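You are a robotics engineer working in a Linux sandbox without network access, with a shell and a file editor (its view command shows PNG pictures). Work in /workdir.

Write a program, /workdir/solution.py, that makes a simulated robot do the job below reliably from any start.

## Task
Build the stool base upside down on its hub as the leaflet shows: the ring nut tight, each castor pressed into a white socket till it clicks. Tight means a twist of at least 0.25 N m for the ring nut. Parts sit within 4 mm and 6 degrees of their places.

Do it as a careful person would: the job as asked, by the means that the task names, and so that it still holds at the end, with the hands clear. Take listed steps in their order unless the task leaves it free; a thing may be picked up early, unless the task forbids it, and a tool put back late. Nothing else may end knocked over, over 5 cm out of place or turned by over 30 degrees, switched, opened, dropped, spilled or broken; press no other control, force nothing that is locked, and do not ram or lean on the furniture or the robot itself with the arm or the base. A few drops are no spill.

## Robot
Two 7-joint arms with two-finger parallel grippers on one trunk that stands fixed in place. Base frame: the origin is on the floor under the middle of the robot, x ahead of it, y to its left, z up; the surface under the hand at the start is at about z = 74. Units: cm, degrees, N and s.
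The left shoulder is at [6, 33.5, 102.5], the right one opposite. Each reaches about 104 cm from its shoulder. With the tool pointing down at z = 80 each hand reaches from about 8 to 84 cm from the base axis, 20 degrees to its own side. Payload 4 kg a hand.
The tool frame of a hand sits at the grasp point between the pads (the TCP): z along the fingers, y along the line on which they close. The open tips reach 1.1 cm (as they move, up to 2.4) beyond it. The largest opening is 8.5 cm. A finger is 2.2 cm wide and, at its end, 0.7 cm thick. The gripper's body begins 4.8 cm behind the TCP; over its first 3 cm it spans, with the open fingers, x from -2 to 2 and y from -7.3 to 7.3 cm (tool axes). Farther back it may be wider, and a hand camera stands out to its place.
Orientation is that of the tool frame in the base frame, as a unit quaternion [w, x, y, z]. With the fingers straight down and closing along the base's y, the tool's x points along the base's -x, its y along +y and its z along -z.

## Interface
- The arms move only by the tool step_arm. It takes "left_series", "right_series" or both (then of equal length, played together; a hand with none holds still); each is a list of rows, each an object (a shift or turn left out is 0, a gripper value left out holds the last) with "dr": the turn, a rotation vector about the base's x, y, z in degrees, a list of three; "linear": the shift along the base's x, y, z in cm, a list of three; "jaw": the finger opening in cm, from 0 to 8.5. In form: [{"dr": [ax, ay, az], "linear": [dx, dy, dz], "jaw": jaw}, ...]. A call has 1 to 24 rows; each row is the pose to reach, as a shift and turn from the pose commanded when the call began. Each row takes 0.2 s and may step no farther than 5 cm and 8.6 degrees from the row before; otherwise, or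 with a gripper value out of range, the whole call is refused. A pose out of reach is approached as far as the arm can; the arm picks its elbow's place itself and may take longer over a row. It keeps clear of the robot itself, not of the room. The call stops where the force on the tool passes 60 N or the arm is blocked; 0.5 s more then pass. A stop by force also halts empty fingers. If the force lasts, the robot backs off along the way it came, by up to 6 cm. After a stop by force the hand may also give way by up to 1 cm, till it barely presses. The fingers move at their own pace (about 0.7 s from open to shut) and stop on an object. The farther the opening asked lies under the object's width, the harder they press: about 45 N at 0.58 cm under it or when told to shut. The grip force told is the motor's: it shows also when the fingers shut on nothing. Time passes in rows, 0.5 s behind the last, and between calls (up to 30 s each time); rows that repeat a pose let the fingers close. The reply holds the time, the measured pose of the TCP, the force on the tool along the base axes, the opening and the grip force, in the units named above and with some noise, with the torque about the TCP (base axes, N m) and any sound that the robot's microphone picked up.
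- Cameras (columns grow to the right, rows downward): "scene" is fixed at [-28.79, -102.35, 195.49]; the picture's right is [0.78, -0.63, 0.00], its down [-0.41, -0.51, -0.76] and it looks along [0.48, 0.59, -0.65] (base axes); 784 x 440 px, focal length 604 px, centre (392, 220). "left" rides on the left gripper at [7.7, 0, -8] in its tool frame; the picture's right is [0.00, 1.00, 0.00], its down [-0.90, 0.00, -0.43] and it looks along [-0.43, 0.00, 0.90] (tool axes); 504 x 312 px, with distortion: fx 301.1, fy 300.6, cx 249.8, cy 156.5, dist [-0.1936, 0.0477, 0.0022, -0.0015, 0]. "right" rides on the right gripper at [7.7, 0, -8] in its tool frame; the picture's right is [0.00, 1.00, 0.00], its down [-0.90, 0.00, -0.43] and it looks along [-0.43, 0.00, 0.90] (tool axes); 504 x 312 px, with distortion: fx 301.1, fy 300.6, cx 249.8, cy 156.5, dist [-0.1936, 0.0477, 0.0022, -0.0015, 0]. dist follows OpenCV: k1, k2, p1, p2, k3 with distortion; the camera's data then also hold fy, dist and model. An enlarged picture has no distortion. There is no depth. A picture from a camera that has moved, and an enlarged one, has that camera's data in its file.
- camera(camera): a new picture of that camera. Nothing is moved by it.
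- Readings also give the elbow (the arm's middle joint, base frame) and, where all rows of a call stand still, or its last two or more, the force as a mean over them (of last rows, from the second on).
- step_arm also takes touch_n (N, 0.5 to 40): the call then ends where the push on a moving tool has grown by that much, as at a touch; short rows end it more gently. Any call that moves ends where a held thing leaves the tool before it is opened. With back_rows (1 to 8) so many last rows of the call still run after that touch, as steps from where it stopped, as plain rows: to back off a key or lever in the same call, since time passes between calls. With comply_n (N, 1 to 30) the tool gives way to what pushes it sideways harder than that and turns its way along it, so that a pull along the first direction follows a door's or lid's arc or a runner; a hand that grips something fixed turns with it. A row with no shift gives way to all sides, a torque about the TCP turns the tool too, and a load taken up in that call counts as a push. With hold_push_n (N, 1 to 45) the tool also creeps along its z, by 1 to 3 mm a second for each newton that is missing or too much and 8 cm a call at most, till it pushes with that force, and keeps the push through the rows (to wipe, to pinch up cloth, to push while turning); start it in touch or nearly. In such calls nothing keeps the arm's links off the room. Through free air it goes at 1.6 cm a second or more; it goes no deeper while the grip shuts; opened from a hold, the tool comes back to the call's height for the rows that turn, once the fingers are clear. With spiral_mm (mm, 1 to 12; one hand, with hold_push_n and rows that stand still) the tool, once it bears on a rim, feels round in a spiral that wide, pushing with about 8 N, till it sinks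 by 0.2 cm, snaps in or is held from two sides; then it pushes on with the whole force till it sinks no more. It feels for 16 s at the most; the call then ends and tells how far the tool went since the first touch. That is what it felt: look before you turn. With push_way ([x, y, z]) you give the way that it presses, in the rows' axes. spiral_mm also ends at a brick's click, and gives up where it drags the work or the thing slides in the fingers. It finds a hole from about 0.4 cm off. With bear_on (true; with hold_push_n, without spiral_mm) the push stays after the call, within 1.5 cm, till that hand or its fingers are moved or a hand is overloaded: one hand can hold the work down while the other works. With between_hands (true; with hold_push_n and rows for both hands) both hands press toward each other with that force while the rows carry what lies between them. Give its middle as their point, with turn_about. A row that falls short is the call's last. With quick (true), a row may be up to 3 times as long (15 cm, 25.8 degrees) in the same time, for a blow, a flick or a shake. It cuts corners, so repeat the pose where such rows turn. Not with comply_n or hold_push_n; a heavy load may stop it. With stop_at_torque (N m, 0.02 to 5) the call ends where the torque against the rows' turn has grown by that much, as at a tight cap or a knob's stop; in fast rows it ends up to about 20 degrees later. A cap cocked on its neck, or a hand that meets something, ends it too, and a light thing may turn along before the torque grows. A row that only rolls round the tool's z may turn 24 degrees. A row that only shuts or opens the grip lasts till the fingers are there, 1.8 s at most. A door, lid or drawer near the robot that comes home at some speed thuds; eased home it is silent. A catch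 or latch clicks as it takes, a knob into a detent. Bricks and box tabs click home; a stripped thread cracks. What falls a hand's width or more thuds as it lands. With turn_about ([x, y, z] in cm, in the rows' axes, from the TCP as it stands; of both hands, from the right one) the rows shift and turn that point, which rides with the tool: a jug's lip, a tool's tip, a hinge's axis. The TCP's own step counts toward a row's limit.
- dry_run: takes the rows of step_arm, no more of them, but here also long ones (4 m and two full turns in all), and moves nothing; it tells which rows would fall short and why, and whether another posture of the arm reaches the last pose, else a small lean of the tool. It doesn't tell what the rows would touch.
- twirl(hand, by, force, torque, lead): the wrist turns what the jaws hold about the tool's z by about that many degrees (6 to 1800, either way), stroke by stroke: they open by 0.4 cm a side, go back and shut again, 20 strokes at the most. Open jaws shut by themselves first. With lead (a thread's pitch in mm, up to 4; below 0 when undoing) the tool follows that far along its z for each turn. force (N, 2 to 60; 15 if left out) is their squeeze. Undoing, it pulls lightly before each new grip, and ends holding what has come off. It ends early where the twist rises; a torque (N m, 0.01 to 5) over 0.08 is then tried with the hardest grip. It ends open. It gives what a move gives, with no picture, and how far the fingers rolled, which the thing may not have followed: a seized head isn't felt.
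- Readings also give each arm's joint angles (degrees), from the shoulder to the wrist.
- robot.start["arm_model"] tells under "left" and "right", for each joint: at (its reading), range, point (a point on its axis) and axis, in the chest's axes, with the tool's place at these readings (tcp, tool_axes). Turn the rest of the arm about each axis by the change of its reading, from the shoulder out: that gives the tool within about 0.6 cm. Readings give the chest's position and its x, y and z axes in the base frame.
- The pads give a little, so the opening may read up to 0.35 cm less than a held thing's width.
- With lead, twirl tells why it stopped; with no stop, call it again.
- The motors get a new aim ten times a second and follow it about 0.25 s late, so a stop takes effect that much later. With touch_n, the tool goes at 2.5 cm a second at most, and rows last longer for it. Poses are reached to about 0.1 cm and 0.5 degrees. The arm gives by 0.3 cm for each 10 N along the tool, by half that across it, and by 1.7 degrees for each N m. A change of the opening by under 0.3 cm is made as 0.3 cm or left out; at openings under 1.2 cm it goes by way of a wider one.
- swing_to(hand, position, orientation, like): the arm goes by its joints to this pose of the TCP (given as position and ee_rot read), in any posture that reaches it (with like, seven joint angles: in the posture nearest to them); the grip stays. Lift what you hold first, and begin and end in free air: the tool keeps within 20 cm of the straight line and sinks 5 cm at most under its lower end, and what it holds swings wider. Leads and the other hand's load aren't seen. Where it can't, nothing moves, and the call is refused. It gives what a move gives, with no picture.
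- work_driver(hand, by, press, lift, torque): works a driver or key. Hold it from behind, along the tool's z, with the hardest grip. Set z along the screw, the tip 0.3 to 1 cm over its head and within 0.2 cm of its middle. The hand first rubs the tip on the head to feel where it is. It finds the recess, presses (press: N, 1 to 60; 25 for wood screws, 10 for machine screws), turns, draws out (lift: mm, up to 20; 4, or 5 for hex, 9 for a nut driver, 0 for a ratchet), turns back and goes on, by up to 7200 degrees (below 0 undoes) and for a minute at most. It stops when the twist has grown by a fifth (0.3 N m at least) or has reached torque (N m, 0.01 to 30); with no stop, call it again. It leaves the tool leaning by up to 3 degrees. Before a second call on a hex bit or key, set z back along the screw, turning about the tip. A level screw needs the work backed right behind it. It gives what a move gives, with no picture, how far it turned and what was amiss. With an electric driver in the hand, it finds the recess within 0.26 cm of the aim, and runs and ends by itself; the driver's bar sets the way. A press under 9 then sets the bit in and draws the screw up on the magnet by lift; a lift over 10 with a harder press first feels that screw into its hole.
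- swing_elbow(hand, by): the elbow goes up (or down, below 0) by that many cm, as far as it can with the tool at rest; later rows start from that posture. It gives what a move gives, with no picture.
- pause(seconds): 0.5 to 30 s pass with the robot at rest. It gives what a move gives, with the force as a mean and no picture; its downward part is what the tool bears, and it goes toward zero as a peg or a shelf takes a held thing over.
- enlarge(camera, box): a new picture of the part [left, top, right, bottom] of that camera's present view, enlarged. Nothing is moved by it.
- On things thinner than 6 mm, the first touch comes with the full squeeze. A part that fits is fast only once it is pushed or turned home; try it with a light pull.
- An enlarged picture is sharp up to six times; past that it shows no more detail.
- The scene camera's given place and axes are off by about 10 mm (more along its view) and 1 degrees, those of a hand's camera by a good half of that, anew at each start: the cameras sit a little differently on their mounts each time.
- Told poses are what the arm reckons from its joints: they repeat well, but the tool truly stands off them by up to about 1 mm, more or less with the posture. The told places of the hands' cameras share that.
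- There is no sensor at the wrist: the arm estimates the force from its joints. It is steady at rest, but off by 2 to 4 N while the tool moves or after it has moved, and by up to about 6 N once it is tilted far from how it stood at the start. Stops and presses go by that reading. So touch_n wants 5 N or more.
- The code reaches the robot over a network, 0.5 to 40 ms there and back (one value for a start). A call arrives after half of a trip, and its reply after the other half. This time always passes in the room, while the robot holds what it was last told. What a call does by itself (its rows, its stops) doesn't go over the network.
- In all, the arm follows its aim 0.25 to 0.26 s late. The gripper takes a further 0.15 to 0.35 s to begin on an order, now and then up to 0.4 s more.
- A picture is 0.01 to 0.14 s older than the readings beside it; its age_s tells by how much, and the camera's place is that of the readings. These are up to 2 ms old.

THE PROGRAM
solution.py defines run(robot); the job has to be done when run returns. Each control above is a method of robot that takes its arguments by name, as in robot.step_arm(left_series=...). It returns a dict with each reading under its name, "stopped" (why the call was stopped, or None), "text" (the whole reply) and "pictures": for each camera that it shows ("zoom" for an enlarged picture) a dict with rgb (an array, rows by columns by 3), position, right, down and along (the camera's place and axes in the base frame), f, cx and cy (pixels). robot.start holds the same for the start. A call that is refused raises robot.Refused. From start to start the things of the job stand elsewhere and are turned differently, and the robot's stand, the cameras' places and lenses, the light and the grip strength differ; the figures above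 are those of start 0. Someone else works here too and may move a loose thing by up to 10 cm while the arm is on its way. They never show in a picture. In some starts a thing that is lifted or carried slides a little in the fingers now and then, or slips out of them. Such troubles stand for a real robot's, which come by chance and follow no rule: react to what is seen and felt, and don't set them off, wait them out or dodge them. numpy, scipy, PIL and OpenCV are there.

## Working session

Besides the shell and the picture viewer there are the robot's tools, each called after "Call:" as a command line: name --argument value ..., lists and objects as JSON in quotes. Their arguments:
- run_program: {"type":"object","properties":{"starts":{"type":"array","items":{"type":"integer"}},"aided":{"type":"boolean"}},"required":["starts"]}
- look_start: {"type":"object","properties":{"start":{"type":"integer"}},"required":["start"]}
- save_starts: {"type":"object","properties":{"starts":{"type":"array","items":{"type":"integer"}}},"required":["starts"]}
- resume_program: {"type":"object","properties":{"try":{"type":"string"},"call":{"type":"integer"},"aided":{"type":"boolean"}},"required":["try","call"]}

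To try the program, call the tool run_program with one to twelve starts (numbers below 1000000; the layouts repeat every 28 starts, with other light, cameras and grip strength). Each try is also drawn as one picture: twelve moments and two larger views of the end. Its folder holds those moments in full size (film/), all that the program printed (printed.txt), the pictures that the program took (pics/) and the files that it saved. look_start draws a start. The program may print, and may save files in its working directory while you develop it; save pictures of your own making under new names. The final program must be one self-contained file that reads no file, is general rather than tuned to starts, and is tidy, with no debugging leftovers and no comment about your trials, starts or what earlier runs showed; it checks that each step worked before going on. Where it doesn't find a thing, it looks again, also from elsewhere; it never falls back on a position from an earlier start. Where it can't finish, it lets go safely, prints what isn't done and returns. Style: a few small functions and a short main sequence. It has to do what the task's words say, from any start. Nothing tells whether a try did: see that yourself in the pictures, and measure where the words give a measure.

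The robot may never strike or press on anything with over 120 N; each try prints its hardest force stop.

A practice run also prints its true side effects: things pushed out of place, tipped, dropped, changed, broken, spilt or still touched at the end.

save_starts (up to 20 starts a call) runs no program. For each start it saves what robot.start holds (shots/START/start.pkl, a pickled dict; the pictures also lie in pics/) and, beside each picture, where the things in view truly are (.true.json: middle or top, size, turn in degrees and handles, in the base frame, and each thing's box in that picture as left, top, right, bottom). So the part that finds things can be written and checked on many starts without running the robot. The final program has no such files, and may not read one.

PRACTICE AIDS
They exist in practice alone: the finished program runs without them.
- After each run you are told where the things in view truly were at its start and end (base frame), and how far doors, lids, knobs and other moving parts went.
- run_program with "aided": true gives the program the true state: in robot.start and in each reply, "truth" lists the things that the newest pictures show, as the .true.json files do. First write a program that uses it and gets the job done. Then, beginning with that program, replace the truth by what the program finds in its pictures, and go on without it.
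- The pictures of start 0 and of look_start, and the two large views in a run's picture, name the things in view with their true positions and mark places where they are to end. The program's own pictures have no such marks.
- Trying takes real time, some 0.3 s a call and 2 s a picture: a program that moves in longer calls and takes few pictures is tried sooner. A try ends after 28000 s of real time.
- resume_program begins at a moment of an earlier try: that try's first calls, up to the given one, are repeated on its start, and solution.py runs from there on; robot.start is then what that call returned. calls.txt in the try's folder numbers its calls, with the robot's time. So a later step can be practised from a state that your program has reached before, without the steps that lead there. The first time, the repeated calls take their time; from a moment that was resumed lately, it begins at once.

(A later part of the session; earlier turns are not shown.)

```bash
cd /workdir; cat src/40_view.py src/45_find.py
```

```text
# ---------------------------------------------------------------- pictures

MARGIN = 32         # pixels of padding round the tables of a view


class View:
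    """What a hand's camera shows, joined from enlarged pictures, with the fingers masked."""

    def __init__(self, hand, tiles):
        self.hand, self.tool, self.gap = hand, hand.pose, hand.gap
        self.screens = [(fingers(round(self.gap, 1)), self.tool)]
        self.told = frame(tiles[0]["position"], [tiles[0][key] for key in ("right", "down", "along")])
        self.f = tiles[0]["f"]
        corners = np.array([(np.array([(0, 0), t["rgb"].shape[1::-1]]) - (t["cx"], t["cy"])) * self.f / t["f"] for t in tiles])
        self.centre = -corners[:, 0].min(0) - 0.5
        self.size = np.round(corners[:, 1].max(0) - corners[:, 0].min(0)).astype(int)
        rgb, shown = np.zeros((*self.size[::-1], 3), np.float32), np.zeros(self.size[::-1], bool)
        for tile in tiles:
            scale = self.f / tile["f"]
            warp = np.c_[scale * np.eye(2), self.centre - scale * (np.array([tile["cx"], tile["cy"]]) - 0.5)]
            part = cv2.warpAffine(np.dstack([tile["rgb"], np.ones(tile["rgb"].shape[:2])]).astype(np.float32), warp, self.size)
            new, part = part[..., 3] > 0.99, part[..., :3]
            both = shown & new & (part.min(2) > 15)
            rgb[new] = part[new] * (np.median(rgb[both] / part[both]) if both.any() else 1)
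            shown |= new
        self.image = cv2.GaussianBlur(np.sqrt(rgb * 255), (0, 0), 1)
        self.shown = cv2.erode(shown.astype(np.uint8), np.ones((9, 9)), borderValue=0)
        self.clear, self.tables = self.shown.copy(), {}
        for piece in finger_corners(self.gap):
            outline = cv2.convexHull(self.pixels(put(inv(self.camera) @ self.tool, piece)).astype(np.int32))
            cv2.fillConvexPoly(self.clear, outline, 0)
            cv2.polylines(self.clear, [outline], True, 0, int(self.f / 50))

    @property
    def camera(self):
        return self.told @ self.hand.mount

    def pixels(self, seen):
        """The pixels of points in the camera's frame."""
        return seen[..., :2] / np.maximum(seen[..., 2:], 1) * self.f + self.centre

    def sample(self, picture, points):
        """What a map of the view holds at these points of the room, and which of them are in clear sight."""
        u, v = np.clip(self.pixels(put(inv(self.camera), points)), 0, self.size - 1).astype(int).T
        return picture[v, u], self.clear[v, u] > 0

    def table(self, level):
        """Maps, at 1 / 2**level size, of the evidence in per cent for an edge in each of eight directions."""
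        if level not in self.tables:
            image, fine = self.image, max(level - 2, 0)
            for _ in range(fine):
                image = cv2.pyrDown(image)
            gx, gy = (cv2.Sobel(image, -1, *k) / 8 for k in ((1, 0), (0, 1)))
            xx, yy, xy = (gx * gx).sum(2), (gy * gy).sum(2), (gx * gy).sum(2)
            way, strength = np.arctan2(2 * xy, xx - yy) / 2, (xx + yy) / (xx + yy + 40)
            step = 2 ** (level - fine)
            edges = np.array([cv2.GaussianBlur(cv2.dilate(strength * np.cos(way - k * np.pi / 8) ** 8, np.ones((step + 1,) * 2))
                                               [::step, ::step], (0, 0), 0.7) for k in range(8)])
            evidence = (edges - edges.mean(0) - 0.04) * self.clear[::2 ** level, ::2 ** level]
            self.tables[level] = np.pad(np.int8(np.round(100 * evidence)), ((0, 0), (MARGIN, MARGIN), (MARGIN, MARGIN)))
        return self.tables[level]

    def lookup(self, seen, ways, tolerance):
        """The table for a tolerance in cm, its scale, and where in it edges at these places of the camera's frame fall."""
        level = int(np.clip(np.round(np.log2(tolerance * self.f / norm(seen[0].mean(0)))), 1, 5))
        table = self.table(level)
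        u, v = np.moveaxis(self.pixels(seen) / 2 ** level + MARGIN + 0.5, -1, 0).astype(int)
        return table, 2 ** level, np.ravel_multi_index((ways, v, u), table.shape, mode="clip")

    def nearest_edges(self, at, across, reach):
        """From each pixel, how far along its line the likeliest edge is, and how clear that is."""
        steps = np.arange(-reach - 2, reach + 3)
        line = at[:, None] + across[:, None] * steps[:, None]
        profile = sum(cv2.remap(self.image, *np.float32(line + aside * across[:, None, ::-1] * (1, -1)).transpose(2, 0, 1),
                                cv2.INTER_LINEAR, borderMode=cv2.BORDER_REPLICATE) for aside in (-1.5, 0, 1.5))
        slope = norm(profile[:, 2:] - profile[:, :-2], axis=2) / 6
        a, b, c = slope[:, :-2], slope[:, 1:-1], slope[:, 2:]
        off = steps[2:-2] + np.clip((a - c) / np.minimum(2 * (a - 2 * b + c), -1e-6), -0.5, 0.5)
        strength = np.where((b >= a) & (b >= c) & (b > 1.5), b / (b + 5), 0)
        best = np.arange(len(at)), (strength * np.exp(-(off / (0.7 * reach)) ** 2)).argmax(1)
        return off[best], strength[best]


# ---------------------------------------------------------------- finding things

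@lru_cache(None)
def template(shape, sight):
    """Evenly spread samples (place, direction, length) of the outline that is seen from one side."""
    spacing = shape.radius / 25
    seen = shape.outline(shape.middle + 30 * SIGHTS[sight], spacing)
    picked = np.append(seen, 0)[np.linspace(0, len(seen) - 1, 96).astype(int)]
    return np.float32(np.c_[shape.edges[picked, :6], np.full(96, shape.edges[seen, 12].clip(spacing).sum() / 96)])


def directions(along, seen):
    """Which of the eight directions in the picture edges have that run along these ways at these places of a camera's frame."""
    across = np.cross(along, seen)
    return np.round(np.arctan2(across[..., 1], across[..., 0]) * (8 / np.pi)).astype(int) % 8


def lookups(shape, poses, view, tolerance, stride=1):
    """A view's table at this tolerance, its scale, where in it the samples of each pose fall, and their weight."""
    M = inv(view.camera) @ poses
    middle, turn = put(M, shape.middle), M[:, :3, :3].transpose(0, 2, 1)
    sights, which = np.unique((-np.einsum("nij,nj->ni", turn, middle) @ SIGHTS.T).argmax(1), return_inverse=True)
    samples = np.array([template(shape, sight)[::stride] for sight in sights])[which]
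    seen = put(M, samples[..., :3])
    return *view.lookup(seen, directions(samples[..., 3:6] @ turn, seen), tolerance), samples[:, 0, 6] * stride


def rate(shape, poses, views, tolerance):
    """The evidence for each pose in the views."""
    found = [lookups(shape, poses, view, tolerance) for view in views]
    return sum(table.take(index).sum(1) * weight for table, _, index, weight in found)


def scan(shape, turns, places, views, tolerance):
    """The evidence for each of the turns at each place."""
    evidence = np.zeros((len(places), len(turns)), np.float32)
    cell = min(norm(view.camera[:3, 3] - places.mean(0)) for view in views) / 6
    cells = np.unique((places - places.min(0)) // cell, axis=0, return_inverse=True)[1].ravel()
    for k in range(cells.max() + 1):
        group = np.flatnonzero(cells == k)
        middle = places[group].mean(0)
        for view in views:
            pixels = view.pixels(put(inv(view.camera), np.vstack([middle, places[group]])))
            if (abs(pixels[0] / view.size - 0.5) < 0.6).all():
                table, scale, index, weight = lookups(shape, pose(middle) @ turns, view, tolerance, 2)
                shifts = np.round((pixels[1:] - pixels[0]) / scale).astype(int) @ (1, table.shape[2])
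                shifts, which = np.unique(shifts, return_inverse=True)
                evidence[group] += np.array([table.take(index + shift, mode="clip").sum(1) * weight for shift in shifts])[which]
    return evidence


def settle(shape, poses, views, tolerance, plausible=lambda poses: 1):
    """The best pose that a random search finds round the given ones."""
    for size in tolerance * np.geomspace(1.3, 0.4, 5):
        poses = poses[np.argsort(-rate(shape, poses, views, size) * plausible(poses))[:8]]
        steps = random.normal(size=(2, 240, 3)) * random.uniform(0.2, 1, (2, 240, 1)) * size
        steps[:, :8] = 0
        poses = poses[np.arange(240) % len(poses)] @ pose(shape.middle) @ pose(steps[0], steps[1] * 110 / shape.radius) @ pose(-shape.middle)
    return poses[np.argmax(rate(shape, poses, views, 0.4 * tolerance) * plausible(poses))]


def in_line(view, point, radius, things):
    """Those of the things that may hide a ball round a point."""
    eye = view.camera[:3, 3]
    middles = np.reshape([put(T, shape.middle) for shape, T in things], (-1, 3)) - eye
    along = np.clip(middles @ unit(point - eye), 0, norm(point - eye))
    return [thing for thing, off in zip(things, norm(middles - np.outer(along, unit(point - eye)), axis=1)) if off < radius + thing[0].radius]


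def visible_edges(shape, T, view, others, spacing=None):
    """The samples of a shape's edges that are in the picture and hidden by nothing known."""
    eye = view.camera[:3, 3]
    local_eye = put(inv(T), eye)
    edges = shape.edges[shape.outline(local_eye, spacing or max(3 * norm(local_eye - shape.middle) / view.f, shape.radius / 45))]
    u, v = np.clip(view.pixels(put(inv(view.camera) @ T, edges[:, :3])), 0, view.size - 1).astype(int).T
    edges = edges[view.shown[v, u] > 0]
    for other, place in [] if others is None else in_line(view, put(T, shape.middle), shape.radius, [*view.screens, *others]):
        edges = edges[~other.hides(put(inv(place) @ T, edges[:, :3]), put(inv(place), eye), 0.05)]
    return edges


def fit(shape, T, views, others=(), reach=0.25, trust=(1, 1, 1, 10, 10, 10), axes=np.eye(4)):
    """Draw a pose onto the edges of the views; also gives the share of its outline that lies on edges.

    The trust tells how far off it may be, in cm and degrees, along and about the given axes."""
    prior, axes = T, np.kron(np.eye(2), axes[:3, :3])
    stiffness = axes @ np.diag(1 / np.square(trust)) @ axes.T
    for turn, span in enumerate(reach * 0.7 ** np.arange(7)):
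        if turn % 4 == 0:
            samples = [(view, edges) for view in views if len(edges := visible_edges(shape, T, view, others)) > 5]
        middle = put(T, shape.middle)
        H, g = stiffness.copy(), stiffness @ np.r_[put(prior, shape.middle) - middle, turn_between(T, prior)]
        hits = []
        for view, edges in samples:
            M = inv(view.camera) @ T
            seen = put(M, edges[:, :3])
            across, pixel = unit(np.cross(edges[:, 3:6] @ M[:3, :3].T, seen)[:, :2]), seen[:, 2] / view.f
            steps = max(3, int(span / pixel.mean()))
            off, strength = view.nearest_edges(view.pixels(seen), across, steps)
            normal = np.c_[across, -np.sum(across * seen[:, :2], 1) / seen[:, 2]] @ view.camera[:3, :3].T
            J = np.c_[normal, np.radians(np.cross(put(T, edges[:, :3]) - middle, normal))]
            weight = strength / (1 + (off / (0.3 * steps)) ** 2) ** 2 / (pixel + 0.04) ** 2
            H, g = H + J.T @ (J * weight[:, None]), g + J.T @ (weight * off * pixel)
            hits += list((abs(off) < np.maximum(1.3, 0.04 / pixel)) & (strength > 0.3))
        step = np.linalg.solve(H, g)
        T = pose(step[:3]) @ turned_about(T, middle, step[3:])
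    return T, float(sum(hits)) / (len(hits) + 5)


def best(fits):
    return max(fits, key=lambda found: found[1])


def track(shape, T, views, others, trust, axes=np.eye(4)):
    """Like fit, but first searches at random all round the pose, two or three times as far as it is trusted."""
    trust, middle, guides = np.array(trust, float), put(T, shape.middle), []
    for view in views:
        if len(edges := visible_edges(shape, T, view, others)) > 5:
            edges, M = edges[::len(edges) // 100 + 1], inv(view.camera) @ T
            guides.append((view, edges[:, :3], directions(edges[:, 3:6] @ M[:3, :3].T, put(M, edges[:, :3]))))
    steps, spread = np.zeros((1, 6)), max(*trust[:3], *np.radians(trust[3:]) * shape.radius / 2)
    for size in np.geomspace(1.3, 0.07 / spread, 6):
        steps = np.vstack([steps, steps[np.arange(700) % len(steps)] + random.normal(size=(700, 6)) * size])
        poses = pose(middle) @ pose((steps * trust)[:, :3] @ axes[:3, :3].T, (steps * trust)[:, 3:] @ axes[:3, :3].T) @ pose(-middle) @ T
        evidence = -0.6 * len(guides) * np.sum(steps ** 2, 1)
        for view, points, ways in guides:
            table, _, index = view.lookup(put(inv(view.camera) @ poses, points), ways, 0.55 * size * spread)
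            evidence += table.take(index).mean(1)
        order = np.argsort(-evidence)[:30]
        steps = steps[order]
    return best(fit(shape, start, views, others, reach, trust, axes) for start, reach in ((poses[order[0]], 0.12), (T, 0.3)))


def lattice(low, high, step):
    return np.stack(np.meshgrid(*[np.arange(a, b + 1e-6, step) for a, b in zip(low, high)]), -1).reshape(-1, 3)


def pads_seen(view):
    """The middle of the finger pads in a view's camera frame, or None where they don't stand out."""
    pads = Shape(*map(hull, finger_corners(view.gap)[::4]))
    fits = [fit(pads, view.tool @ pose(shift * Z), [view], None, 0.2, (1, 1, 1, 0.3, 0.3, 0.3)) for shift in (-0.3, 0, 0.3)]
    T, support = best(fits)
    return put(inv(view.camera), T[:3, 3]) if support > 0.7 else None


def calibrate(hub, sightings):
    """Set the cameras' mounts so that the sightings (view, pose) of the hub and of the pads agree; gives the hub's pose."""
    hands = list({view.hand: None for view, _ in sightings})
    hubs, pads = [(view, inv(view.camera) @ T) for view, T in sightings], []

    def unpack(x):
        return hub @ pose(x[:3], (0, 0, x[3])), dict(zip(hands, (pose(m[:3], m[3:]) for m in x[4:].reshape(-1, 6))))

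    def errors(x):
        (true_hub, mounts), rows = unpack(x), [x[4:] / 0.6]
        for view, seen in hubs:
            T = view.told @ mounts[view.hand] @ seen
            rows += [(T - true_hub)[:3, 3] / 0.06, turn_between(true_hub, T) / 0.25]
        return np.concatenate(rows + [(put(view.told @ mounts[view.hand], seen) - view.tool[:3, 3]) / 0.05 for view, seen in pads])
    for first in (True, False):
        hub, mounts = unpack(least_squares(errors, np.zeros(4 + 6 * len(hands)), loss="soft_l1").x)
        for hand in hands:
            hand.mount = mounts[hand]
        pads = [(view, seen) for view, _ in hubs if first and (seen := pads_seen(view)) is not None]
    return hub
def about(point, turns):
    return pose(point) @ turns @ pose(-np.asarray(point))


def clearance(points, things, limit=3.0):
    """The distance, up to a limit, from each point to the nearest of the things (shape, pose)."""
    flat = points.reshape(-1, 3)
    gaps, low, high = np.full(len(flat), limit), flat.min(0), flat.max(0)
    for shape, T in things:
        middle = put(T, shape.middle)
        if norm(middle - np.clip(middle, low, high)) < shape.radius + limit:
            local = put(inv(T), flat)
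            near = np.flatnonzero(((local > shape.low - limit) & (local < shape.high + limit)).all(1))
            gaps[near] = np.minimum(gaps[near], shape.distance(local[near]))
    return gaps.reshape(points.shape[:-1])


def plausible(shape, poses, things):
    """A factor that is 1 for poses that rest on the things, and less for those that reach into them or float."""
    gap = clearance(put(poses, shape.skin[::1 if len(poses) == 1 else 4]), things, 1).min(1)
    gap = np.minimum(gap, clearance(put(poses, shape.corners), things, 1).min(1))
    return np.clip(np.minimum(1.3 + 1.5 * gap, 1.15 - 0.4 * gap), 0.01, 1)


STEM_LINE = np.outer(np.linspace(-1.7, -0.2, 6), Z)
STEM_TURNS = about(WHEEL, spin(X, [0, 180])[:, None] @ spin(Y, np.arange(0, 360, 3)))


def gleam(poses, views):
    """How much of a thin bright streak the views show along the stem of a castor in each pose."""
    total, points = 0, put(poses, STEM_LINE).reshape(-1, 3)
    for view in views:
        eye = view.camera[:3, 3]
        size = int(0.45 * view.f / norm(eye - points.mean(0)))
        dot = cv2.getStructuringElement(cv2.MORPH_ELLIPSE, (2 * size + 1,) * 2)
        streaks = cv2.morphologyEx(view.image.mean(2), cv2.MORPH_TOPHAT, dot)
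        bright, clear = view.sample(cv2.blur(np.minimum(streaks, 40), (size + 1,) * 2), points)
        way = unit(eye - points)[:, None] * np.arange(0.5, 7, 0.3)[:, None]
        local = put(inv(poses[0]), (points[:, None] + way).reshape(-1, 3)).reshape(way.shape) - WHEEL
        hidden = ((np.hypot(local[..., 0], local[..., 2]) < 2.1) & (abs(local[..., 1]) < 2.2)).any(1)
        total = total + ((bright - 3) * (clear & ~hidden)).reshape(len(poses), -1).mean(1)
    return total / len(views)


def stem_guesses(T, views, things, hub):
    """A castor, either way round, turned about its axle till its stem is in a hole of the rails or where the views show it."""
    for poses in T @ STEM_TURNS:
        to_hole = norm(put(poses, -2.1 * Z)[:, None] - put(hub, RAIL_HOLES), axis=-1).min(1)
        gap = clearance(put(poses, STEM_LINE), things, 2).min(1)
        likely = (gleam(poses, views) + 3) * np.interp(gap, (0.05, 0.3, 0.5, 0.8), (0, 1, 1, 0.7))
        yield poses[to_hole.argmin() if to_hole.min() < 0.55 else likely.argmax()]


def stem_evidence(poses, views, things):
    """For a castor in each pose, how many cm of the outline of its stem the views show, less those they belie."""
    evidence = np.zeros(len(poses))
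    for view in views:
        others = in_line(view, put(poses[0], WHEEL), 5, things) + [(WHEELS, poses[0])]
        for i, T in enumerate(poses):
            if len(edges := visible_edges(STEM, T, view, others, 0.15)):
                M = inv(view.camera) @ T
                seen = put(M, edges[:, :3])
                table, _, index = view.lookup(seen[None], directions(edges[:, 3:6] @ M[:3, :3].T, seen), 0.12)
                evidence[i] += 0.15 * (table.take(index) / 100 - 0.12).sum()
    return evidence


def with_stem(T, views, things, trust):
    """A castor turned about its axle, or end for end, so that its stem is where close views show it; and whether they do."""
    poses = (T @ STEM_TURNS).reshape(-1, 4, 4)
    evidence = stem_evidence(poses, views, things) - 5 * (clearance(put(poses, STEM_LINE), things, 1).min(1) < 0.2)
    likeliest = evidence.argmax()
    if evidence[likeliest] > max(evidence[0], 0.1) + 0.15:
        return fit(CASTOR.shape, poses[likeliest], views, things, 0.12, trust)[0], evidence[likeliest] > 0.3
    return T, evidence[0] > 0.15


def upright(kind, T):
    """A socket that seems to stand nearly upright does so quite."""
    if kind is SOCKET and abs(T[2, 2]) > 0.9:
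        return turned_about(T, put(T, kind.shape.middle), np.degrees(np.cross(T[:3, 2], Z * np.sign(T[2, 2]))))
    return T


def polish(kind, poses, views, things, hub):
    """The best fit near the given poses, and its support."""
    shape, tolerance = kind.shape, kind.tolerance
    fits = [fit(shape, settle(shape, poses, views, tolerance), views, things, 0.6 * tolerance)]
    if kind is CASTOR and fits[0][1] > 0.35:
        fits = [fit(shape, T, views, things, 0.12, (1, 1, 1, 2, 2, 2)) for T in stem_guesses(fits[0][0], views, things, hub)]
    return best((T, support * plausible(shape, T[None], things)[0]) for T, support in fits)


def coloured(kind, points, views, hub):
    """Which of the points have the kind's colour close by in most views."""
    votes, voters = np.zeros(len(points)), np.zeros(len(points))
    for view in views:
        board, clear = view.sample(view.image, put(hub, lattice((-18, -43, BOARD), (21, 43, BOARD), 1)))
        r, g, b = 2 * np.log((view.image + 1) / np.percentile(board[clear], 60, axis=0)).T if clear.sum() > 40 else [None] * 3
        if r is not None:
            size = int(1.3 * kind.shape.radius.clip(0, 3.5) * view.f / norm(view.camera[:3, 3] - points, axis=1).min())
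            match = kind.colour((r + g + b) / 3, r - b, r - g).T
            match, clear = view.sample(cv2.blur(np.float32(match), (size, size)), points)
            votes, voters = votes + (match > 0.08) * clear, voters + clear
    return votes > 0.6 * voters


def search(kind, views, low, high, things, hub):
    """Yields the fits of a kind in a region, roughly the likeliest first; what the caller adds to the things is left out."""
    shape = kind.shape
    places = lattice((*low[:2], hub[2, 3] + TABLE), high, 1.5 * kind.tolerance)
    middles = places + put(kind.turns[0], shape.middle)
    keep = np.flatnonzero(coloured(kind, middles, views, hub))
    keep = keep[clearance(middles[keep], things, shape.radius + 1) < shape.radius + 0.5] if len(keep) else keep
    if not len(keep):
        return
    places, middles, evidence = places[keep], middles[keep], scan(shape, kind.turns, places[keep], views, kind.tolerance)
    peaks = evidence.max(1)
    while True:
        peaks[clearance(middles, things, 1) < -0.2] = 0
        if peaks.max() <= 0:
            return
        near = np.flatnonzero(norm(places[:, :2] - places[peaks.argmax(), :2], axis=1) < 0.3 * shape.radius + 0.8)
        seeing = [view for view in views if (abs(view.pixels(put(inv(view.camera), middles[peaks.argmax()])) / view.size - 0.5) < 0.5).all()]
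        poses, value = pose(places[near[evidence[near].argmax(0)]]) @ kind.turns, evidence[near].max(0)
        fits = []
        for rest in range(kind.rests.max() + 1):
            left = kind.rests == rest
            for _ in range(2):
                if left.any() and seeing and not any(support > 0.72 for _, support in fits):
                    first = np.flatnonzero(left)[value[left].argmax()]
                    alike = left & (np.einsum("nij,ij->n", poses[:, :3, :3], poses[first, :3, :3]) > 2.5)
                    fits.append(polish(kind, poses[alike], seeing, things, hub))
                    left &= ~alike
        peaks[near] = 0
        fits = [found for found in fits if all(other is not shape or norm(put(T, shape.middle) - put(found[0], shape.middle)) > 1.3
                                               for other, T in things)]
        if fits:
            yield best(fits)


def hub_near(view, low, high, yaws):
    """The best fit of the hub in a region."""
    places, turns = lattice(low, high, 0.6), spin(Z, yaws)
    evidence, fits = scan(HUB, turns, places, [view], 0.45), []
    while len(fits) < 4 and evidence.max() > 0:
        order = np.argsort(-evidence.max(1))[:8]
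        poses = pose(places[order]) @ turns[evidence[order].argmax(1)]
        fits.append(fit(HUB, settle(HUB, poses, [view], 0.35), [view]))
        evidence[norm(places - places[order[0]], axis=1) < 4] = 0
    return best(fits + [(None, 0)])
```

```bash
cd /workdir; cat src/50_hand.py src/60_bench.py
```

```text
# ---------------------------------------------------------------- hands

class Trouble(Exception):
    """A step didn't work out."""


TRAVEL_HEIGHT, HOVER = 99.0, 6.5


class Hand:
    def __init__(self, robot, name):
        self.robot, self.name, self.side = robot, name, 1 if name == "left" else -1
        self.shoulder = SHOULDER * (1, self.side, 1)
        self.mount, self.held, self.post = pose(), None, None
        self.read(robot.start)

    def read(self, reply):
        w, *turn = reply[self.name + "_ee_rot"]
        self.pose = pose(reply[self.name + "_position"], Rotation.from_quat([*turn, w]).as_rotvec(degrees=True))
        self.gap, self.joints = reply[self.name + "_finger_gap"], np.array(reply[self.name + "_joint angles"])
        self.force = np.array(reply[self.name + "_force"])
        return reply

    def call(self, control, **arguments):
        try:
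            return self.read(getattr(self.robot, control)(**arguments))
        except self.robot.Refused as why:
            raise Trouble(str(why)) from None

    def step(self, rows, **options):
        return self.call("step_arm", **{self.name + "_series": rows}, **options)

    def jaw(self, opening):
        if abs(opening - self.gap) > 0.15:
            self.step([{"jaw": float(min(opening, 8.5))}])

    def move(self, T, pace=3.5, **options):
        """Go straight to a pose, at so many cm a row; tells why the move was stopped, if it was."""
        for _ in range(6):
            shift, turn = T[:3, 3] - self.pose[:3, 3], turn_between(self.pose, T)
            count = int(max(norm(shift) / pace, norm(turn) / 7)) + 1
            rows = [{"linear": (shift * k / count).tolist(), "dr": (turn * k / count).tolist()} for k in range(1, min(count, 24) + 1)]
            stopped = self.step(rows, **options)["stopped"]
            if stopped or count <= 24:
                return stopped

    def reach(self, T, within=0.5, **options):
        """Go straight to a pose and make sure of being there."""
        for tries in range(4):
            off = norm(T[:3, 3] - self.pose[:3, 3]) + norm(turn_between(self.pose, T)) / 10
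            if off < max(within, (0, 0.16, 0.25, 0.5)[tries]):
                return
            if stopped := self.move(T, **options):
                raise Trouble(f"the {self.name} hand was stopped: {stopped}")
        raise Trouble(f"the {self.name} hand fell short")

    def above(self, T):
        """Poses over the given ones at the height for swings, drawn in as far as the arm needs."""
        T = raised(T, np.maximum(TRAVEL_HEIGHT - T[..., 2, 3], 0))
        wrist = put(T, -HAND * Z) - self.shoulder
        spare = np.sqrt(np.maximum((UPPER + FORE - 3) ** 2 - wrist[..., 2:] ** 2, 0)) - norm(wrist[..., :2], axis=-1, keepdims=True)
        return pose(unit(wrist * (1, 1, 0)) * np.clip(spare, -15, 0)) @ T

    def posture(self, T, sink=0.0):
        """For poses that the tool comes down to, and sinks under: the joint angles above them, and the slack on the way."""
        (q, slack), *lower = (postures(self.side, P) for P in (self.above(T), T, raised(T, -sink)))
        for lower_q, lower_slack in lower:
            slack = np.where(abs(lower_q - q).max(-1) < 70, np.minimum(slack, lower_slack), -99)
        chosen = np.arange(len(T)), (np.minimum(slack, 15) - (0, 2, 2, 5, 5)).argmax(1)
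        return q[chosen], slack[chosen]

    def effort(self, T):
        """How awkward it is to work at these poses; infinite where it can't be done."""
        lean, slack = angle(T[..., :3, 2], -Z), np.zeros(T.shape[:-2])
        near = (lean < 62) & (norm(put(T, -HAND * Z) - self.shoulder, axis=-1) < UPPER + FORE - 1)
        if near.any():
            slack[near] = self.posture(raised(T[near], HOVER), HOVER)[1]
        return np.where(slack > 5, np.maximum(20 - slack, 0) / 6 + (lean / 45) ** 3, np.inf)

    def points(self):
        """Points all over the hand and what it holds, in the tool's frame."""
        load = [put(self.held.in_hand, self.held.shape.skin)] if self.held else []
        return np.vstack([hand_points(self.gap), *load])

    def pose_at(self, joints):
        start = self.robot.start
        return frame(start["chest position"], start["chest axes"]) @ forward(start["arm_model"][self.name], joints)

    def swing(self, T, joints, splits=4):
        """Go to a pose by the joints, in shorter legs if the robot won't do it in one."""
        x, y, z, w = Rotation.from_matrix(T[:3, :3]).as_quat()
        try:
            reply = self.call("swing_to", hand=self.name, position=T[:3, 3].tolist(), orientation=[w, x, y, z], like=joints.tolist())
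        except Trouble:
            if not splits:
                raise
            halfway = (self.joints + joints) / 2
            self.swing(self.pose_at(halfway[None])[0], halfway, splits - 1)
            return self.swing(T, joints, splits - 1)
        if reply["stopped"]:
            raise Trouble(f"the {self.name} arm's swing was stopped: {reply['stopped']}")

    def travel(self, T, things, sink=0.0):
        """Rise, swing over, with the arm drawn up halfway if the things are in the way, and come down to a pose."""
        self.reach(self.above(self.pose), 1.5)
        joints, routes = self.posture(T[None], sink)[0][0], []
        for lift in (0, 12, 25, 40):
            halfway = (self.joints + joints) / 2 - lift * np.eye(7)[1]
            path = self.pose_at(np.vstack([np.linspace(self.joints, halfway, 9), np.linspace(halfway, joints, 9)])[1:-1])
            routes.append((min(clearance(put(path, self.points()), things).min(), 2.5) - lift / 50, lift, halfway))
        _, lift, halfway = max(routes, key=lambda route: route[0])
        if lift:
            self.swing(self.pose_at(halfway[None])[0], halfway)
        self.swing(self.above(T), joints)
        self.reach(T)

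    def viewpoint(self, point, distance, heading, slant, things):
        """A pose from which the camera sees a point, as nearly as may be toward a heading and at a slant from the vertical."""
        aside, steeper = (a.ravel() for a in np.meshgrid(np.arange(-180, 180, 10), np.arange(-20, 21, 5)))
        T = tool_pose((0, 0, 0), heading + aside, slant + steeper - LENS_TILT)
        T = pose(point - put(T @ LENS, distance * Z)) @ T
        cost = 0.3 * abs(aside) + abs(steeper) + np.where(self.posture(T)[1] > 6, 0, np.inf)
        for i in np.argsort(cost)[:np.isfinite(cost).sum()]:
            if clearance(put(T[i], self.points()), things).min() > 2.5:
                return T[i]
        raise Trouble(f"the {self.name} camera can't get a view")

    def look(self, point=None, radius=0.0):
        """The camera's whole view, or the ball round a point, as sharp as it can be had."""
        lens = self.robot.start["pictures"][self.name]
        size = np.array(lens["rgb"].shape[1::-1], float)
        centre = half = size / 2
        self.call("pause", seconds=0.5)
        if self.held and self.gap < 1:
            raise Trouble(f"the {self.held.kind.name} has slipped out")
        if point is not None:
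            seen = put(inv(self.pose @ LENS @ self.mount), point)
            ray = np.clip(seen[:2] / max(seen[2], 1), -1, 1)
            pixel = ray * lens["f"] * (1 + np.polyval([lens["dist"][1], lens["dist"][0], 0], ray @ ray)) + (lens["cx"], lens["cy"])
            half = half * np.clip(radius * lens["f"] / norm(seen) / half[1], 1 / 6, 1)
            centre = np.clip(pixel, half, size - half)
        spans = [(-1, 0.05), (-0.05, 1)] if half[0] > size[0] / 8 else [(-1, 1)]
        boxes = [np.round(centre + half * np.transpose([across, down])).ravel().tolist() for down in spans for across in spans]
        return View(self, [self.robot.enlarge(camera=self.name, box=box)["pictures"]["zoom"] for box in boxes])


# ---------------------------------------------------------------- the bench and what lies on it

Thing = namedtuple("Thing", "shape pose")


class Part:
    def __init__(self, kind, T):
        self.kind, self.shape, self.pose = kind, kind.shape, T
        self.in_hand, self.fitted = None, False

    @property
    def middle(self):
        return put(self.pose, self.shape.middle)


Plan = namedtuple("Plan", "cost hand part grip goal")


class Bench:
    def __init__(self, robot):
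        self.hands = [Hand(robot, "left"), Hand(robot, "right")]
        self.parts, self.fixed, self.bounds, self.hub = [], [], [], None

    def other(self, hand):
        return self.hands[hand is self.hands[0]]

    def loose(self, *kinds):
        return [part for part in self.parts if part.kind in (kinds or KINDS) and not part.fitted and part.in_hand is None]

    def fitted(self, kind):
        return [part for part in self.parts if part.kind is kind and part.fitted]

    def things(self, *but):
        """All that stands or lies on the bench, as (shape, pose)."""
        return self.fixed + [(part.shape, part.pose) for part in self.parts if part not in but and part.in_hand is None]

    def obstacles(self, hand, *but):
        post = self.other(hand).post
        return self.things(*but) + self.bounds + ([] if post is None else [(ELBOW_ROOM, post)])

    def go(self, hand, T, sink=0.0):
        """Send the other hand to its post, and this one to a pose."""
        other = self.other(hand)
        if norm(other.pose - other.post) > 1:
            other.travel(other.post, self.things() + self.bounds)
            other.jaw(8.5)
        hand.travel(T, self.obstacles(hand), sink)

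    def view(self, hand, point, distance, heading, slant):
        self.go(hand, hand.viewpoint(point, distance, heading, slant, self.obstacles(hand)))
        if hand.gap < 8 and not hand.held:
            hand.jaw(8.5)
        return hand.look()

    # ------------------------------------------------------------ looking

    def find_hub(self):
        for hand in self.hands:
            hand.post = tool_pose((38, 48 * hand.side, 112), 0, 10)
        for hand, x, y in ((0, 64, 3), (1, 64, -8), (0, 62, 20), (1, 62, -22)):
            view = self.view(self.hands[hand], np.array([x, y, SURFACE]), 44, 180, 5)
            T, support = hub_near(view, (45, -35, SURFACE - TABLE - 0.9), (90, 35, SURFACE - TABLE + 1), np.arange(-36, 36, 8))
            if support > 0.55:
                return self.set_hub(pose(T[:3, 3], turn_between(pose(), T) * Z))
        raise Trouble("the hub wasn't found")

    def set_hub(self, hub):
        self.hub = hub
        self.fixed = [(shape, hub @ T) for shape, T in JIG] + [(HUB, hub)]
        self.bounds = [(shape, hub @ T) for shape, T in SURROUNDINGS]

    def calibrate(self):
        """Calibrate both cameras on the hub, and choose the posts from which they watch it."""
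        at, sightings = self.hub[:3, 3], []
        for hand, (heading, slant) in product(self.hands, ((-200, 8), (-100, 22), (-25, 42))):
            view = self.view(hand, at, 28, heading * hand.side, slant)
            T, support = hub_near(view, at - 1.8, at + 1.9, turn_between(pose(), self.hub)[2:])
            sightings += [(view, T)] * (support > 0.55)
        self.set_hub(calibrate(self.hub, sightings))
        for hand in self.hands:
            hand.post = hand.viewpoint(at + 2 * Z, 57, -72 * hand.side, 56, self.bounds)

    def survey(self):
        """Find the hub and the parts."""
        self.find_hub()
        self.calibrate()
        at = self.hub[:3, 3]
        views = [self.view(hand, at + (x, y * hand.side, -3), 42, heading * hand.side, slant) for hand in self.hands[::-1]
                 for x, y, heading, slant in ((-5, 32, -25, 30), (-2, 36, 70, 30), (-1, 42, 180, 5), (-1, 17, 180, 5))]
        for kind in KINDS:
            self.spot(kind, views, at + (-25, -62, 0), at + (24, 55, TABLE + kind.rise))

    def spot(self, kind, views, low, high):
        """Add the missing parts of a kind that the views show in a region."""
        def missing():
            return kind.count - sum(part.kind is kind for part in self.parts)
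        things = self.things()
        for T, support in islice(search(kind, views, low, high, things, self.hub), 2 * missing() + 6 if missing() else 0):
            if support > 0.48:
                self.parts.append(Part(kind, upright(kind, T)))
                things.append((kind.shape, T))
            if not missing():
                return

    def look_for(self, kind, near):
        """Look afresh, round a place first and then farther and farther from it, till a further part of a kind is found."""
        spots = put(self.hub, lattice((-12, -48, BOARD), (12, 48, BOARD), 24))
        count = len(self.loose(kind))
        for spot in [near * (1, 1, 0) + spots[0] * Z, *spots[np.argsort(norm(spots - near, axis=1))]]:
            hand = self.hands[int(spot[1] < self.hub[1, 3] / 2)]
            views = [self.view(hand, spot, 38, heading * hand.side, slant) for heading, slant in ((-30, 30), (60, 30), (180, 5))]
            for part in self.loose():
                if norm(part.middle - spot) < 15 and not self.inspect(part, views, 0.45):
                    self.parts.remove(part)
            for each in KINDS:
                self.spot(each, views, spot - (19, 19, 0), spot + (19, 19, 7.5))
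            if len(self.loose(kind)) > count:
                return
        raise Trouble(f"no {kind.name} was found")

    def sight(self, hand, point, radius):
        """Close views of a point from the working hand, and from the other one at its post."""
        views = [hand.look(point, radius), self.other(hand).look(point, radius)]
        views[1].screens += [*views[0].screens, (WRIST, hand.pose)]
        return views

    def inspect(self, part, views, least=0.55):
        """Bring a part's pose up to date; tells whether the views show it there."""
        things = self.things(part)
        T, support = track(part.shape, upright(part.kind, part.pose), views, things, part.kind.trust)
        if part.kind is CASTOR and not part.fitted and support > least:
            T, _ = with_stem(T, views, things, (0.1, 0.1, 0.1, 2, 2, 2))
        if support > least:
            part.pose = T
        return support > least

    def register(self, target, views, held):
        """Bring the target's pose up to date, unless it is the hub, and shift the views so that each shows it there."""
        things = [thing for thing in self.things() if thing[1] is not target.pose] + [held]
        if target.shape is not HUB:
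            T, support = track(target.shape, target.pose, views, things, (0.35, 0.35, 0.07, 0.1, 0.1, 0.1))
            target.pose = T if support > 0.4 else target.pose
        for view in views:
            T, support = fit(target.shape, target.pose, [view], things, 0.25, (0.15, 0.15, 0.1, 0.1, 0.1, 0.1))
            if support > 0.4:
                view.told = pose((target.pose - T)[:3, 3]) @ view.told

    def in_fingers(self, hand, views):
        """Where the views show the held part, which may have slid or turned between the pads."""
        part, things, trust = hand.held, self.things(), np.array([0.35, 0.15, 0.35, 1.5, 5, 1.5])
        T, pads = hand.pose @ part.in_hand, put(hand.pose, (tip_reach(hand.gap) - 0.6) * Z)
        fits = [track(part.shape, T, views, things, trust, hand.pose)]
        if fits[0][1] < 0.65:
            fits += [track(part.shape, turned_about(T, pads, turn * hand.pose[:3, 1]), views, things, trust * (2, 1, 2, 1, 1, 1), hand.pose)
                     for turn in (-40, -25, -12, 0, 12, 25, 40)]
        T, support = best(fits)
        if support < 0.5:
            raise Trouble(f"the {part.kind.name} can't be made out in the fingers")
        if part.kind is CASTOR:
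            T, seen = with_stem(T, views, things, (0.1, 0.1, 0.1, 2, 2, 2))
            if not seen:
                raise Trouble("the castor's stem can't be made out")
        return T

    # ------------------------------------------------------------ planning

    def crowding(self, hand, part, T, grip):
        """The cost of the lack of room round a grip on a part at this pose, and on the way down to it."""
        T = T @ grip.pose
        way = np.array([T, raised(T, HOVER), (raised(T, HOVER) + hand.above(T)) / 2, hand.above(T)])
        points = np.vstack([put(T, hand_points(grip.width)), *put(way, hand_points(grip.width + PLAY))])
        room = clearance(points, self.obstacles(hand, part), 1.5).min()
        return 0.6 / room - 0.4 if room > 0.08 else np.inf

    def picks(self, part, start, exact=True):
        """The ways (cost, hand, grip) to take hold of a part that lies at a pose."""
        grips = [grip for grip in part.kind.grips if grip.exact >= exact]
        poses, found = start @ np.array([grip.pose for grip in grips]), []
        for hand in self.hands:
            costs = hand.effort(poses) + 8 * poses[:, 2, 1] ** 2 + [grip.cost for grip in grips]
            tried = ((costs[i] + self.crowding(hand, part, start, grips[i]), hand, grips[i]) for i in np.argsort(costs)[:250] if costs[i] < 20)
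            found += islice((pick for pick in tried if pick[0] < np.inf), 70)
        return found

    def plans(self, part, picks, goals, goal_costs=0):
        """Yields for each goal that a part can be brought to the easiest way to do so, the easiest goal first."""
        queue, met = [], set()
        for hand in self.hands:
            if own := [k for k, pick in enumerate(picks) if pick[1] is hand]:
                costs = hand.effort(goals @ np.array([picks[k][2].pose for k in own])[:, None]) + goal_costs
                queue += [(picks[own[k]][0] + costs[k, g], own[k], g, False) for k, g in zip(*np.nonzero(costs < np.inf))]
        queue = sorted(queue)[:1500]
        while queue:
            cost, k, g, checked = heappop(queue)
            _, hand, grip = picks[k]
            if g not in met and not checked:
                heappush(queue, (cost + self.crowding(hand, part, goals[g], grip), k, g, True))
            elif g not in met and cost < np.inf:
                met.add(g)
                yield Plan(cost, hand, part, grip, goals[g])

    def plan(self, part, start, goals):
        return next(self.plans(part, self.picks(part, start), goals), None)

    def handiest(self, hand, goals, goal_costs=0):
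        """The goal that the held part is most easily brought to as it is held."""
        pick = 0, hand, Grip(inv(hand.held.in_hand), hand.gap, 0, True)
        if plan := next(self.plans(hand.held, [pick], goals, goal_costs), None):
            return plan.goal
        raise Trouble(f"the {hand.held.kind.name} can't be brought to its place as it is held")

    def in_the_way(self, points, margin, *but):
        return [part for part in self.loose() if part not in but and clearance(points, [(part.shape, part.pose)]).min() < margin]

    def free_places(self, part):
        """Poses, with their costs, in which a part can be put down on the board clear of all else and of the stool."""
        stands, stand_costs = part.kind.stands, part.kind.stand_costs
        if part.in_hand is not None:
            anyhow = resting(part.shape, [pose(turn=turn_between(pose(), DOWN @ part.in_hand))], 30)
            stands, stand_costs = np.vstack([stands, anyhow]), np.r_[stand_costs, np.full(len(anyhow), 20)]
        taken = self.things(part)[1:] + self.bounds + [(LEG.shape, seat) for seat in self.hub @ SEATS]
        spots, chosen, poses, costs = put(self.hub, lattice((-15, -39, BOARD), (12, 40, BOARD), 3)), [], [], []
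        far = norm(spots - put(self.hub, (-14, 0, 0)), axis=1) + 6 * (9 - clearance(spots, taken, 9))
        for spot in spots[np.argsort(far)]:
            if len(chosen) < 5 and all(norm(spot - other) > 10 for other in chosen):
                points = put(pose(spot) @ stands, part.shape.skin[::3])
                inside = (abs(put(inv(self.hub), points)[..., :2] - (1.3, 0)) < (20, 44)).all((1, 2))
                if (free := inside & (clearance(points, taken).min(1) > 1.5)).any():
                    chosen.append(spot)
                    poses.extend(pose(spot) @ stands[free])
                    costs.extend(stand_costs[free])
        return np.reshape(poses, (-1, 4, 4)), np.array(costs)

    # ------------------------------------------------------------ handling

    def grab(self, plan):
        """Pick a part up as planned, unless a close look shows that it lies otherwise."""
        _, hand, part, grip, _ = plan
        expected = part.pose
        self.go(hand, raised(part.pose @ grip.pose, HOVER), HOVER)
        hand.jaw(8.5)
        if not self.inspect(part, [hand.look(part.middle, part.shape.radius + 1)]):
            self.parts.remove(part)
            self.look_for(part.kind, part.middle)
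            return False
        T = part.pose @ grip.pose
        if norm(turn_between(expected, part.pose)) > 12 or self.crowding(hand, part, part.pose, grip) == np.inf:
            return False
        hand.jaw(grip.width + PLAY)
        hand.reach(raised(T, 3.5), 0.15)
        hand.move(T, 0.5, touch_n=12)
        if norm((hand.pose - T)[:3, 3]) > 0.4:
            raise Trouble(f"the fingers met something over the {part.kind.name}")
        hand.jaw(0)
        if abs(hand.gap - grip.width) > (0.35 if grip.exact else 0.7):
            hand.jaw(grip.width + PLAY)
            raise Trouble(f"the {part.kind.name} wasn't caught")
        hand.held, part.in_hand = part, inv(grip.pose)
        hand.reach(raised(T, HOVER), pace=1)
        return True

    def let_go(self, hand):
        part, hand.held = hand.held, None
        part.pose, part.in_hand = hand.pose @ part.in_hand, None
        hand.jaw(hand.gap + PLAY)

    def put_down(self, hand, goal):
        T = goal @ inv(hand.held.in_hand)
        self.go(hand, raised(T, 3), 3)
        hand.move(raised(T, -0.1), 0.3, touch_n=8)
        self.let_go(hand)
        hand.reach(raised(hand.pose, HOVER))

    def set_aside(self, part, goals=None):
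        """Move a part to a free place, if it may be to one from which it is easily brought to one of the goals."""
        def total(plan):
            onward = goals is not None and self.plan(part, plan.goal, goals)
            return plan.cost + (onward.cost if onward else 30)
        plans = self.plans(part, self.picks(part, part.pose, False), *self.free_places(part))
        plan = min(islice(plans, 1 if goals is None else 24), key=total, default=None)
        if plan and self.grab(plan):
            self.put_down(plan.hand, plan.goal)
        return plan

    def fetch(self, kind, goals):
        """Take up a part of a kind in a grip that suits one of the goals, moving things as needed."""
        for _ in range(8):
            if not self.loose(kind):
                self.look_for(kind, self.hub[:3, 3])
            parts, plans = self.loose(kind), []
            covers = {part: self.in_the_way(put(raised(part.pose, np.arange(1, 5)), part.shape.skin), 0, part) for part in parts}
            for part in parts:
                free = [goal for goal in goals if not self.in_the_way(put(goal, kind.shape.skin), 1, part)]
                if free and not covers[part] and (plan := self.plan(part, part.pose, np.array(free))):
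                    plans.append(plan)
            if plans and self.grab(plan := min(plans, key=lambda plan: plan.cost)):
                return plan
            blockers = self.in_the_way(put(goals, kind.shape.skin), 1) + sum(covers.values(), [])
            neighbours = sorted(self.loose(), key=lambda other: norm(other.middle - parts[0].middle))[:4]
            if not plans and not any(self.set_aside(part, goals if part in parts else None) for part in blockers + parts + neighbours):
                break
        raise Trouble(f"no {kind.name} could be picked up")

    def line_up(self, hand, target, seats, height):
        """Bring the held part to a height over one of its seats in the target's frame, going by both cameras; gives that seat."""
        part, seat = hand.held, None
        for _ in range(7):
            if fresh := seat is None:
                seat = inv(target.pose) @ self.handiest(hand, target.pose @ seats)
                self.go(hand, raised(target.pose @ seat @ inv(part.in_hand), height + 2.5), height + 2.5)
            expected, goal = hand.pose @ part.in_hand, target.pose @ seat
            views = self.sight(hand, (expected + goal)[:3, 3] / 2, min(part.shape.radius, 4.5) + 2 + 1.5 * fresh)
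            self.register(target, views, (part.shape, expected))
            T = self.in_fingers(hand, views)
            part.in_hand = inv(hand.pose) @ T
            if norm(turn_between(expected, T)) > 12:
                seat = None
                continue
            if part.kind is not LEG:
                seat = seat @ spin(Z, turn_between(pose(), inv(goal) @ T)[2])
            goal = target.pose @ seat
            hand.reach(raised(goal @ inv(part.in_hand), height), 0.15)
            if not fresh and norm((T - goal)[:2, 3]) + norm(turn_between(T, goal)) / 10 < 0.3:
                return goal
        raise Trouble(f"the {part.kind.name} couldn't be lined up")

    def recover(self):
        """After a trouble: lift the hands, put down what they still hold, and look for what they have lost."""
        for hand in self.hands:
            hand.call("pause", seconds=1)
            if part := hand.held:
                if hand.gap < 1:
                    self.let_go(hand)
                    self.parts.remove(part)
                    hand.move(raised(hand.pose, 3))
                    self.look_for(part.kind, part.middle)
                else:
                    hand.move(raised(hand.pose, HOVER), 0.5, touch_n=20)
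                    self.put_down(hand, self.handiest(hand, *self.free_places(part)))
            elif hand.pose[2, 3] < TRAVEL_HEIGHT - HOVER:
                hand.move(raised(hand.pose, HOVER), 1)
```

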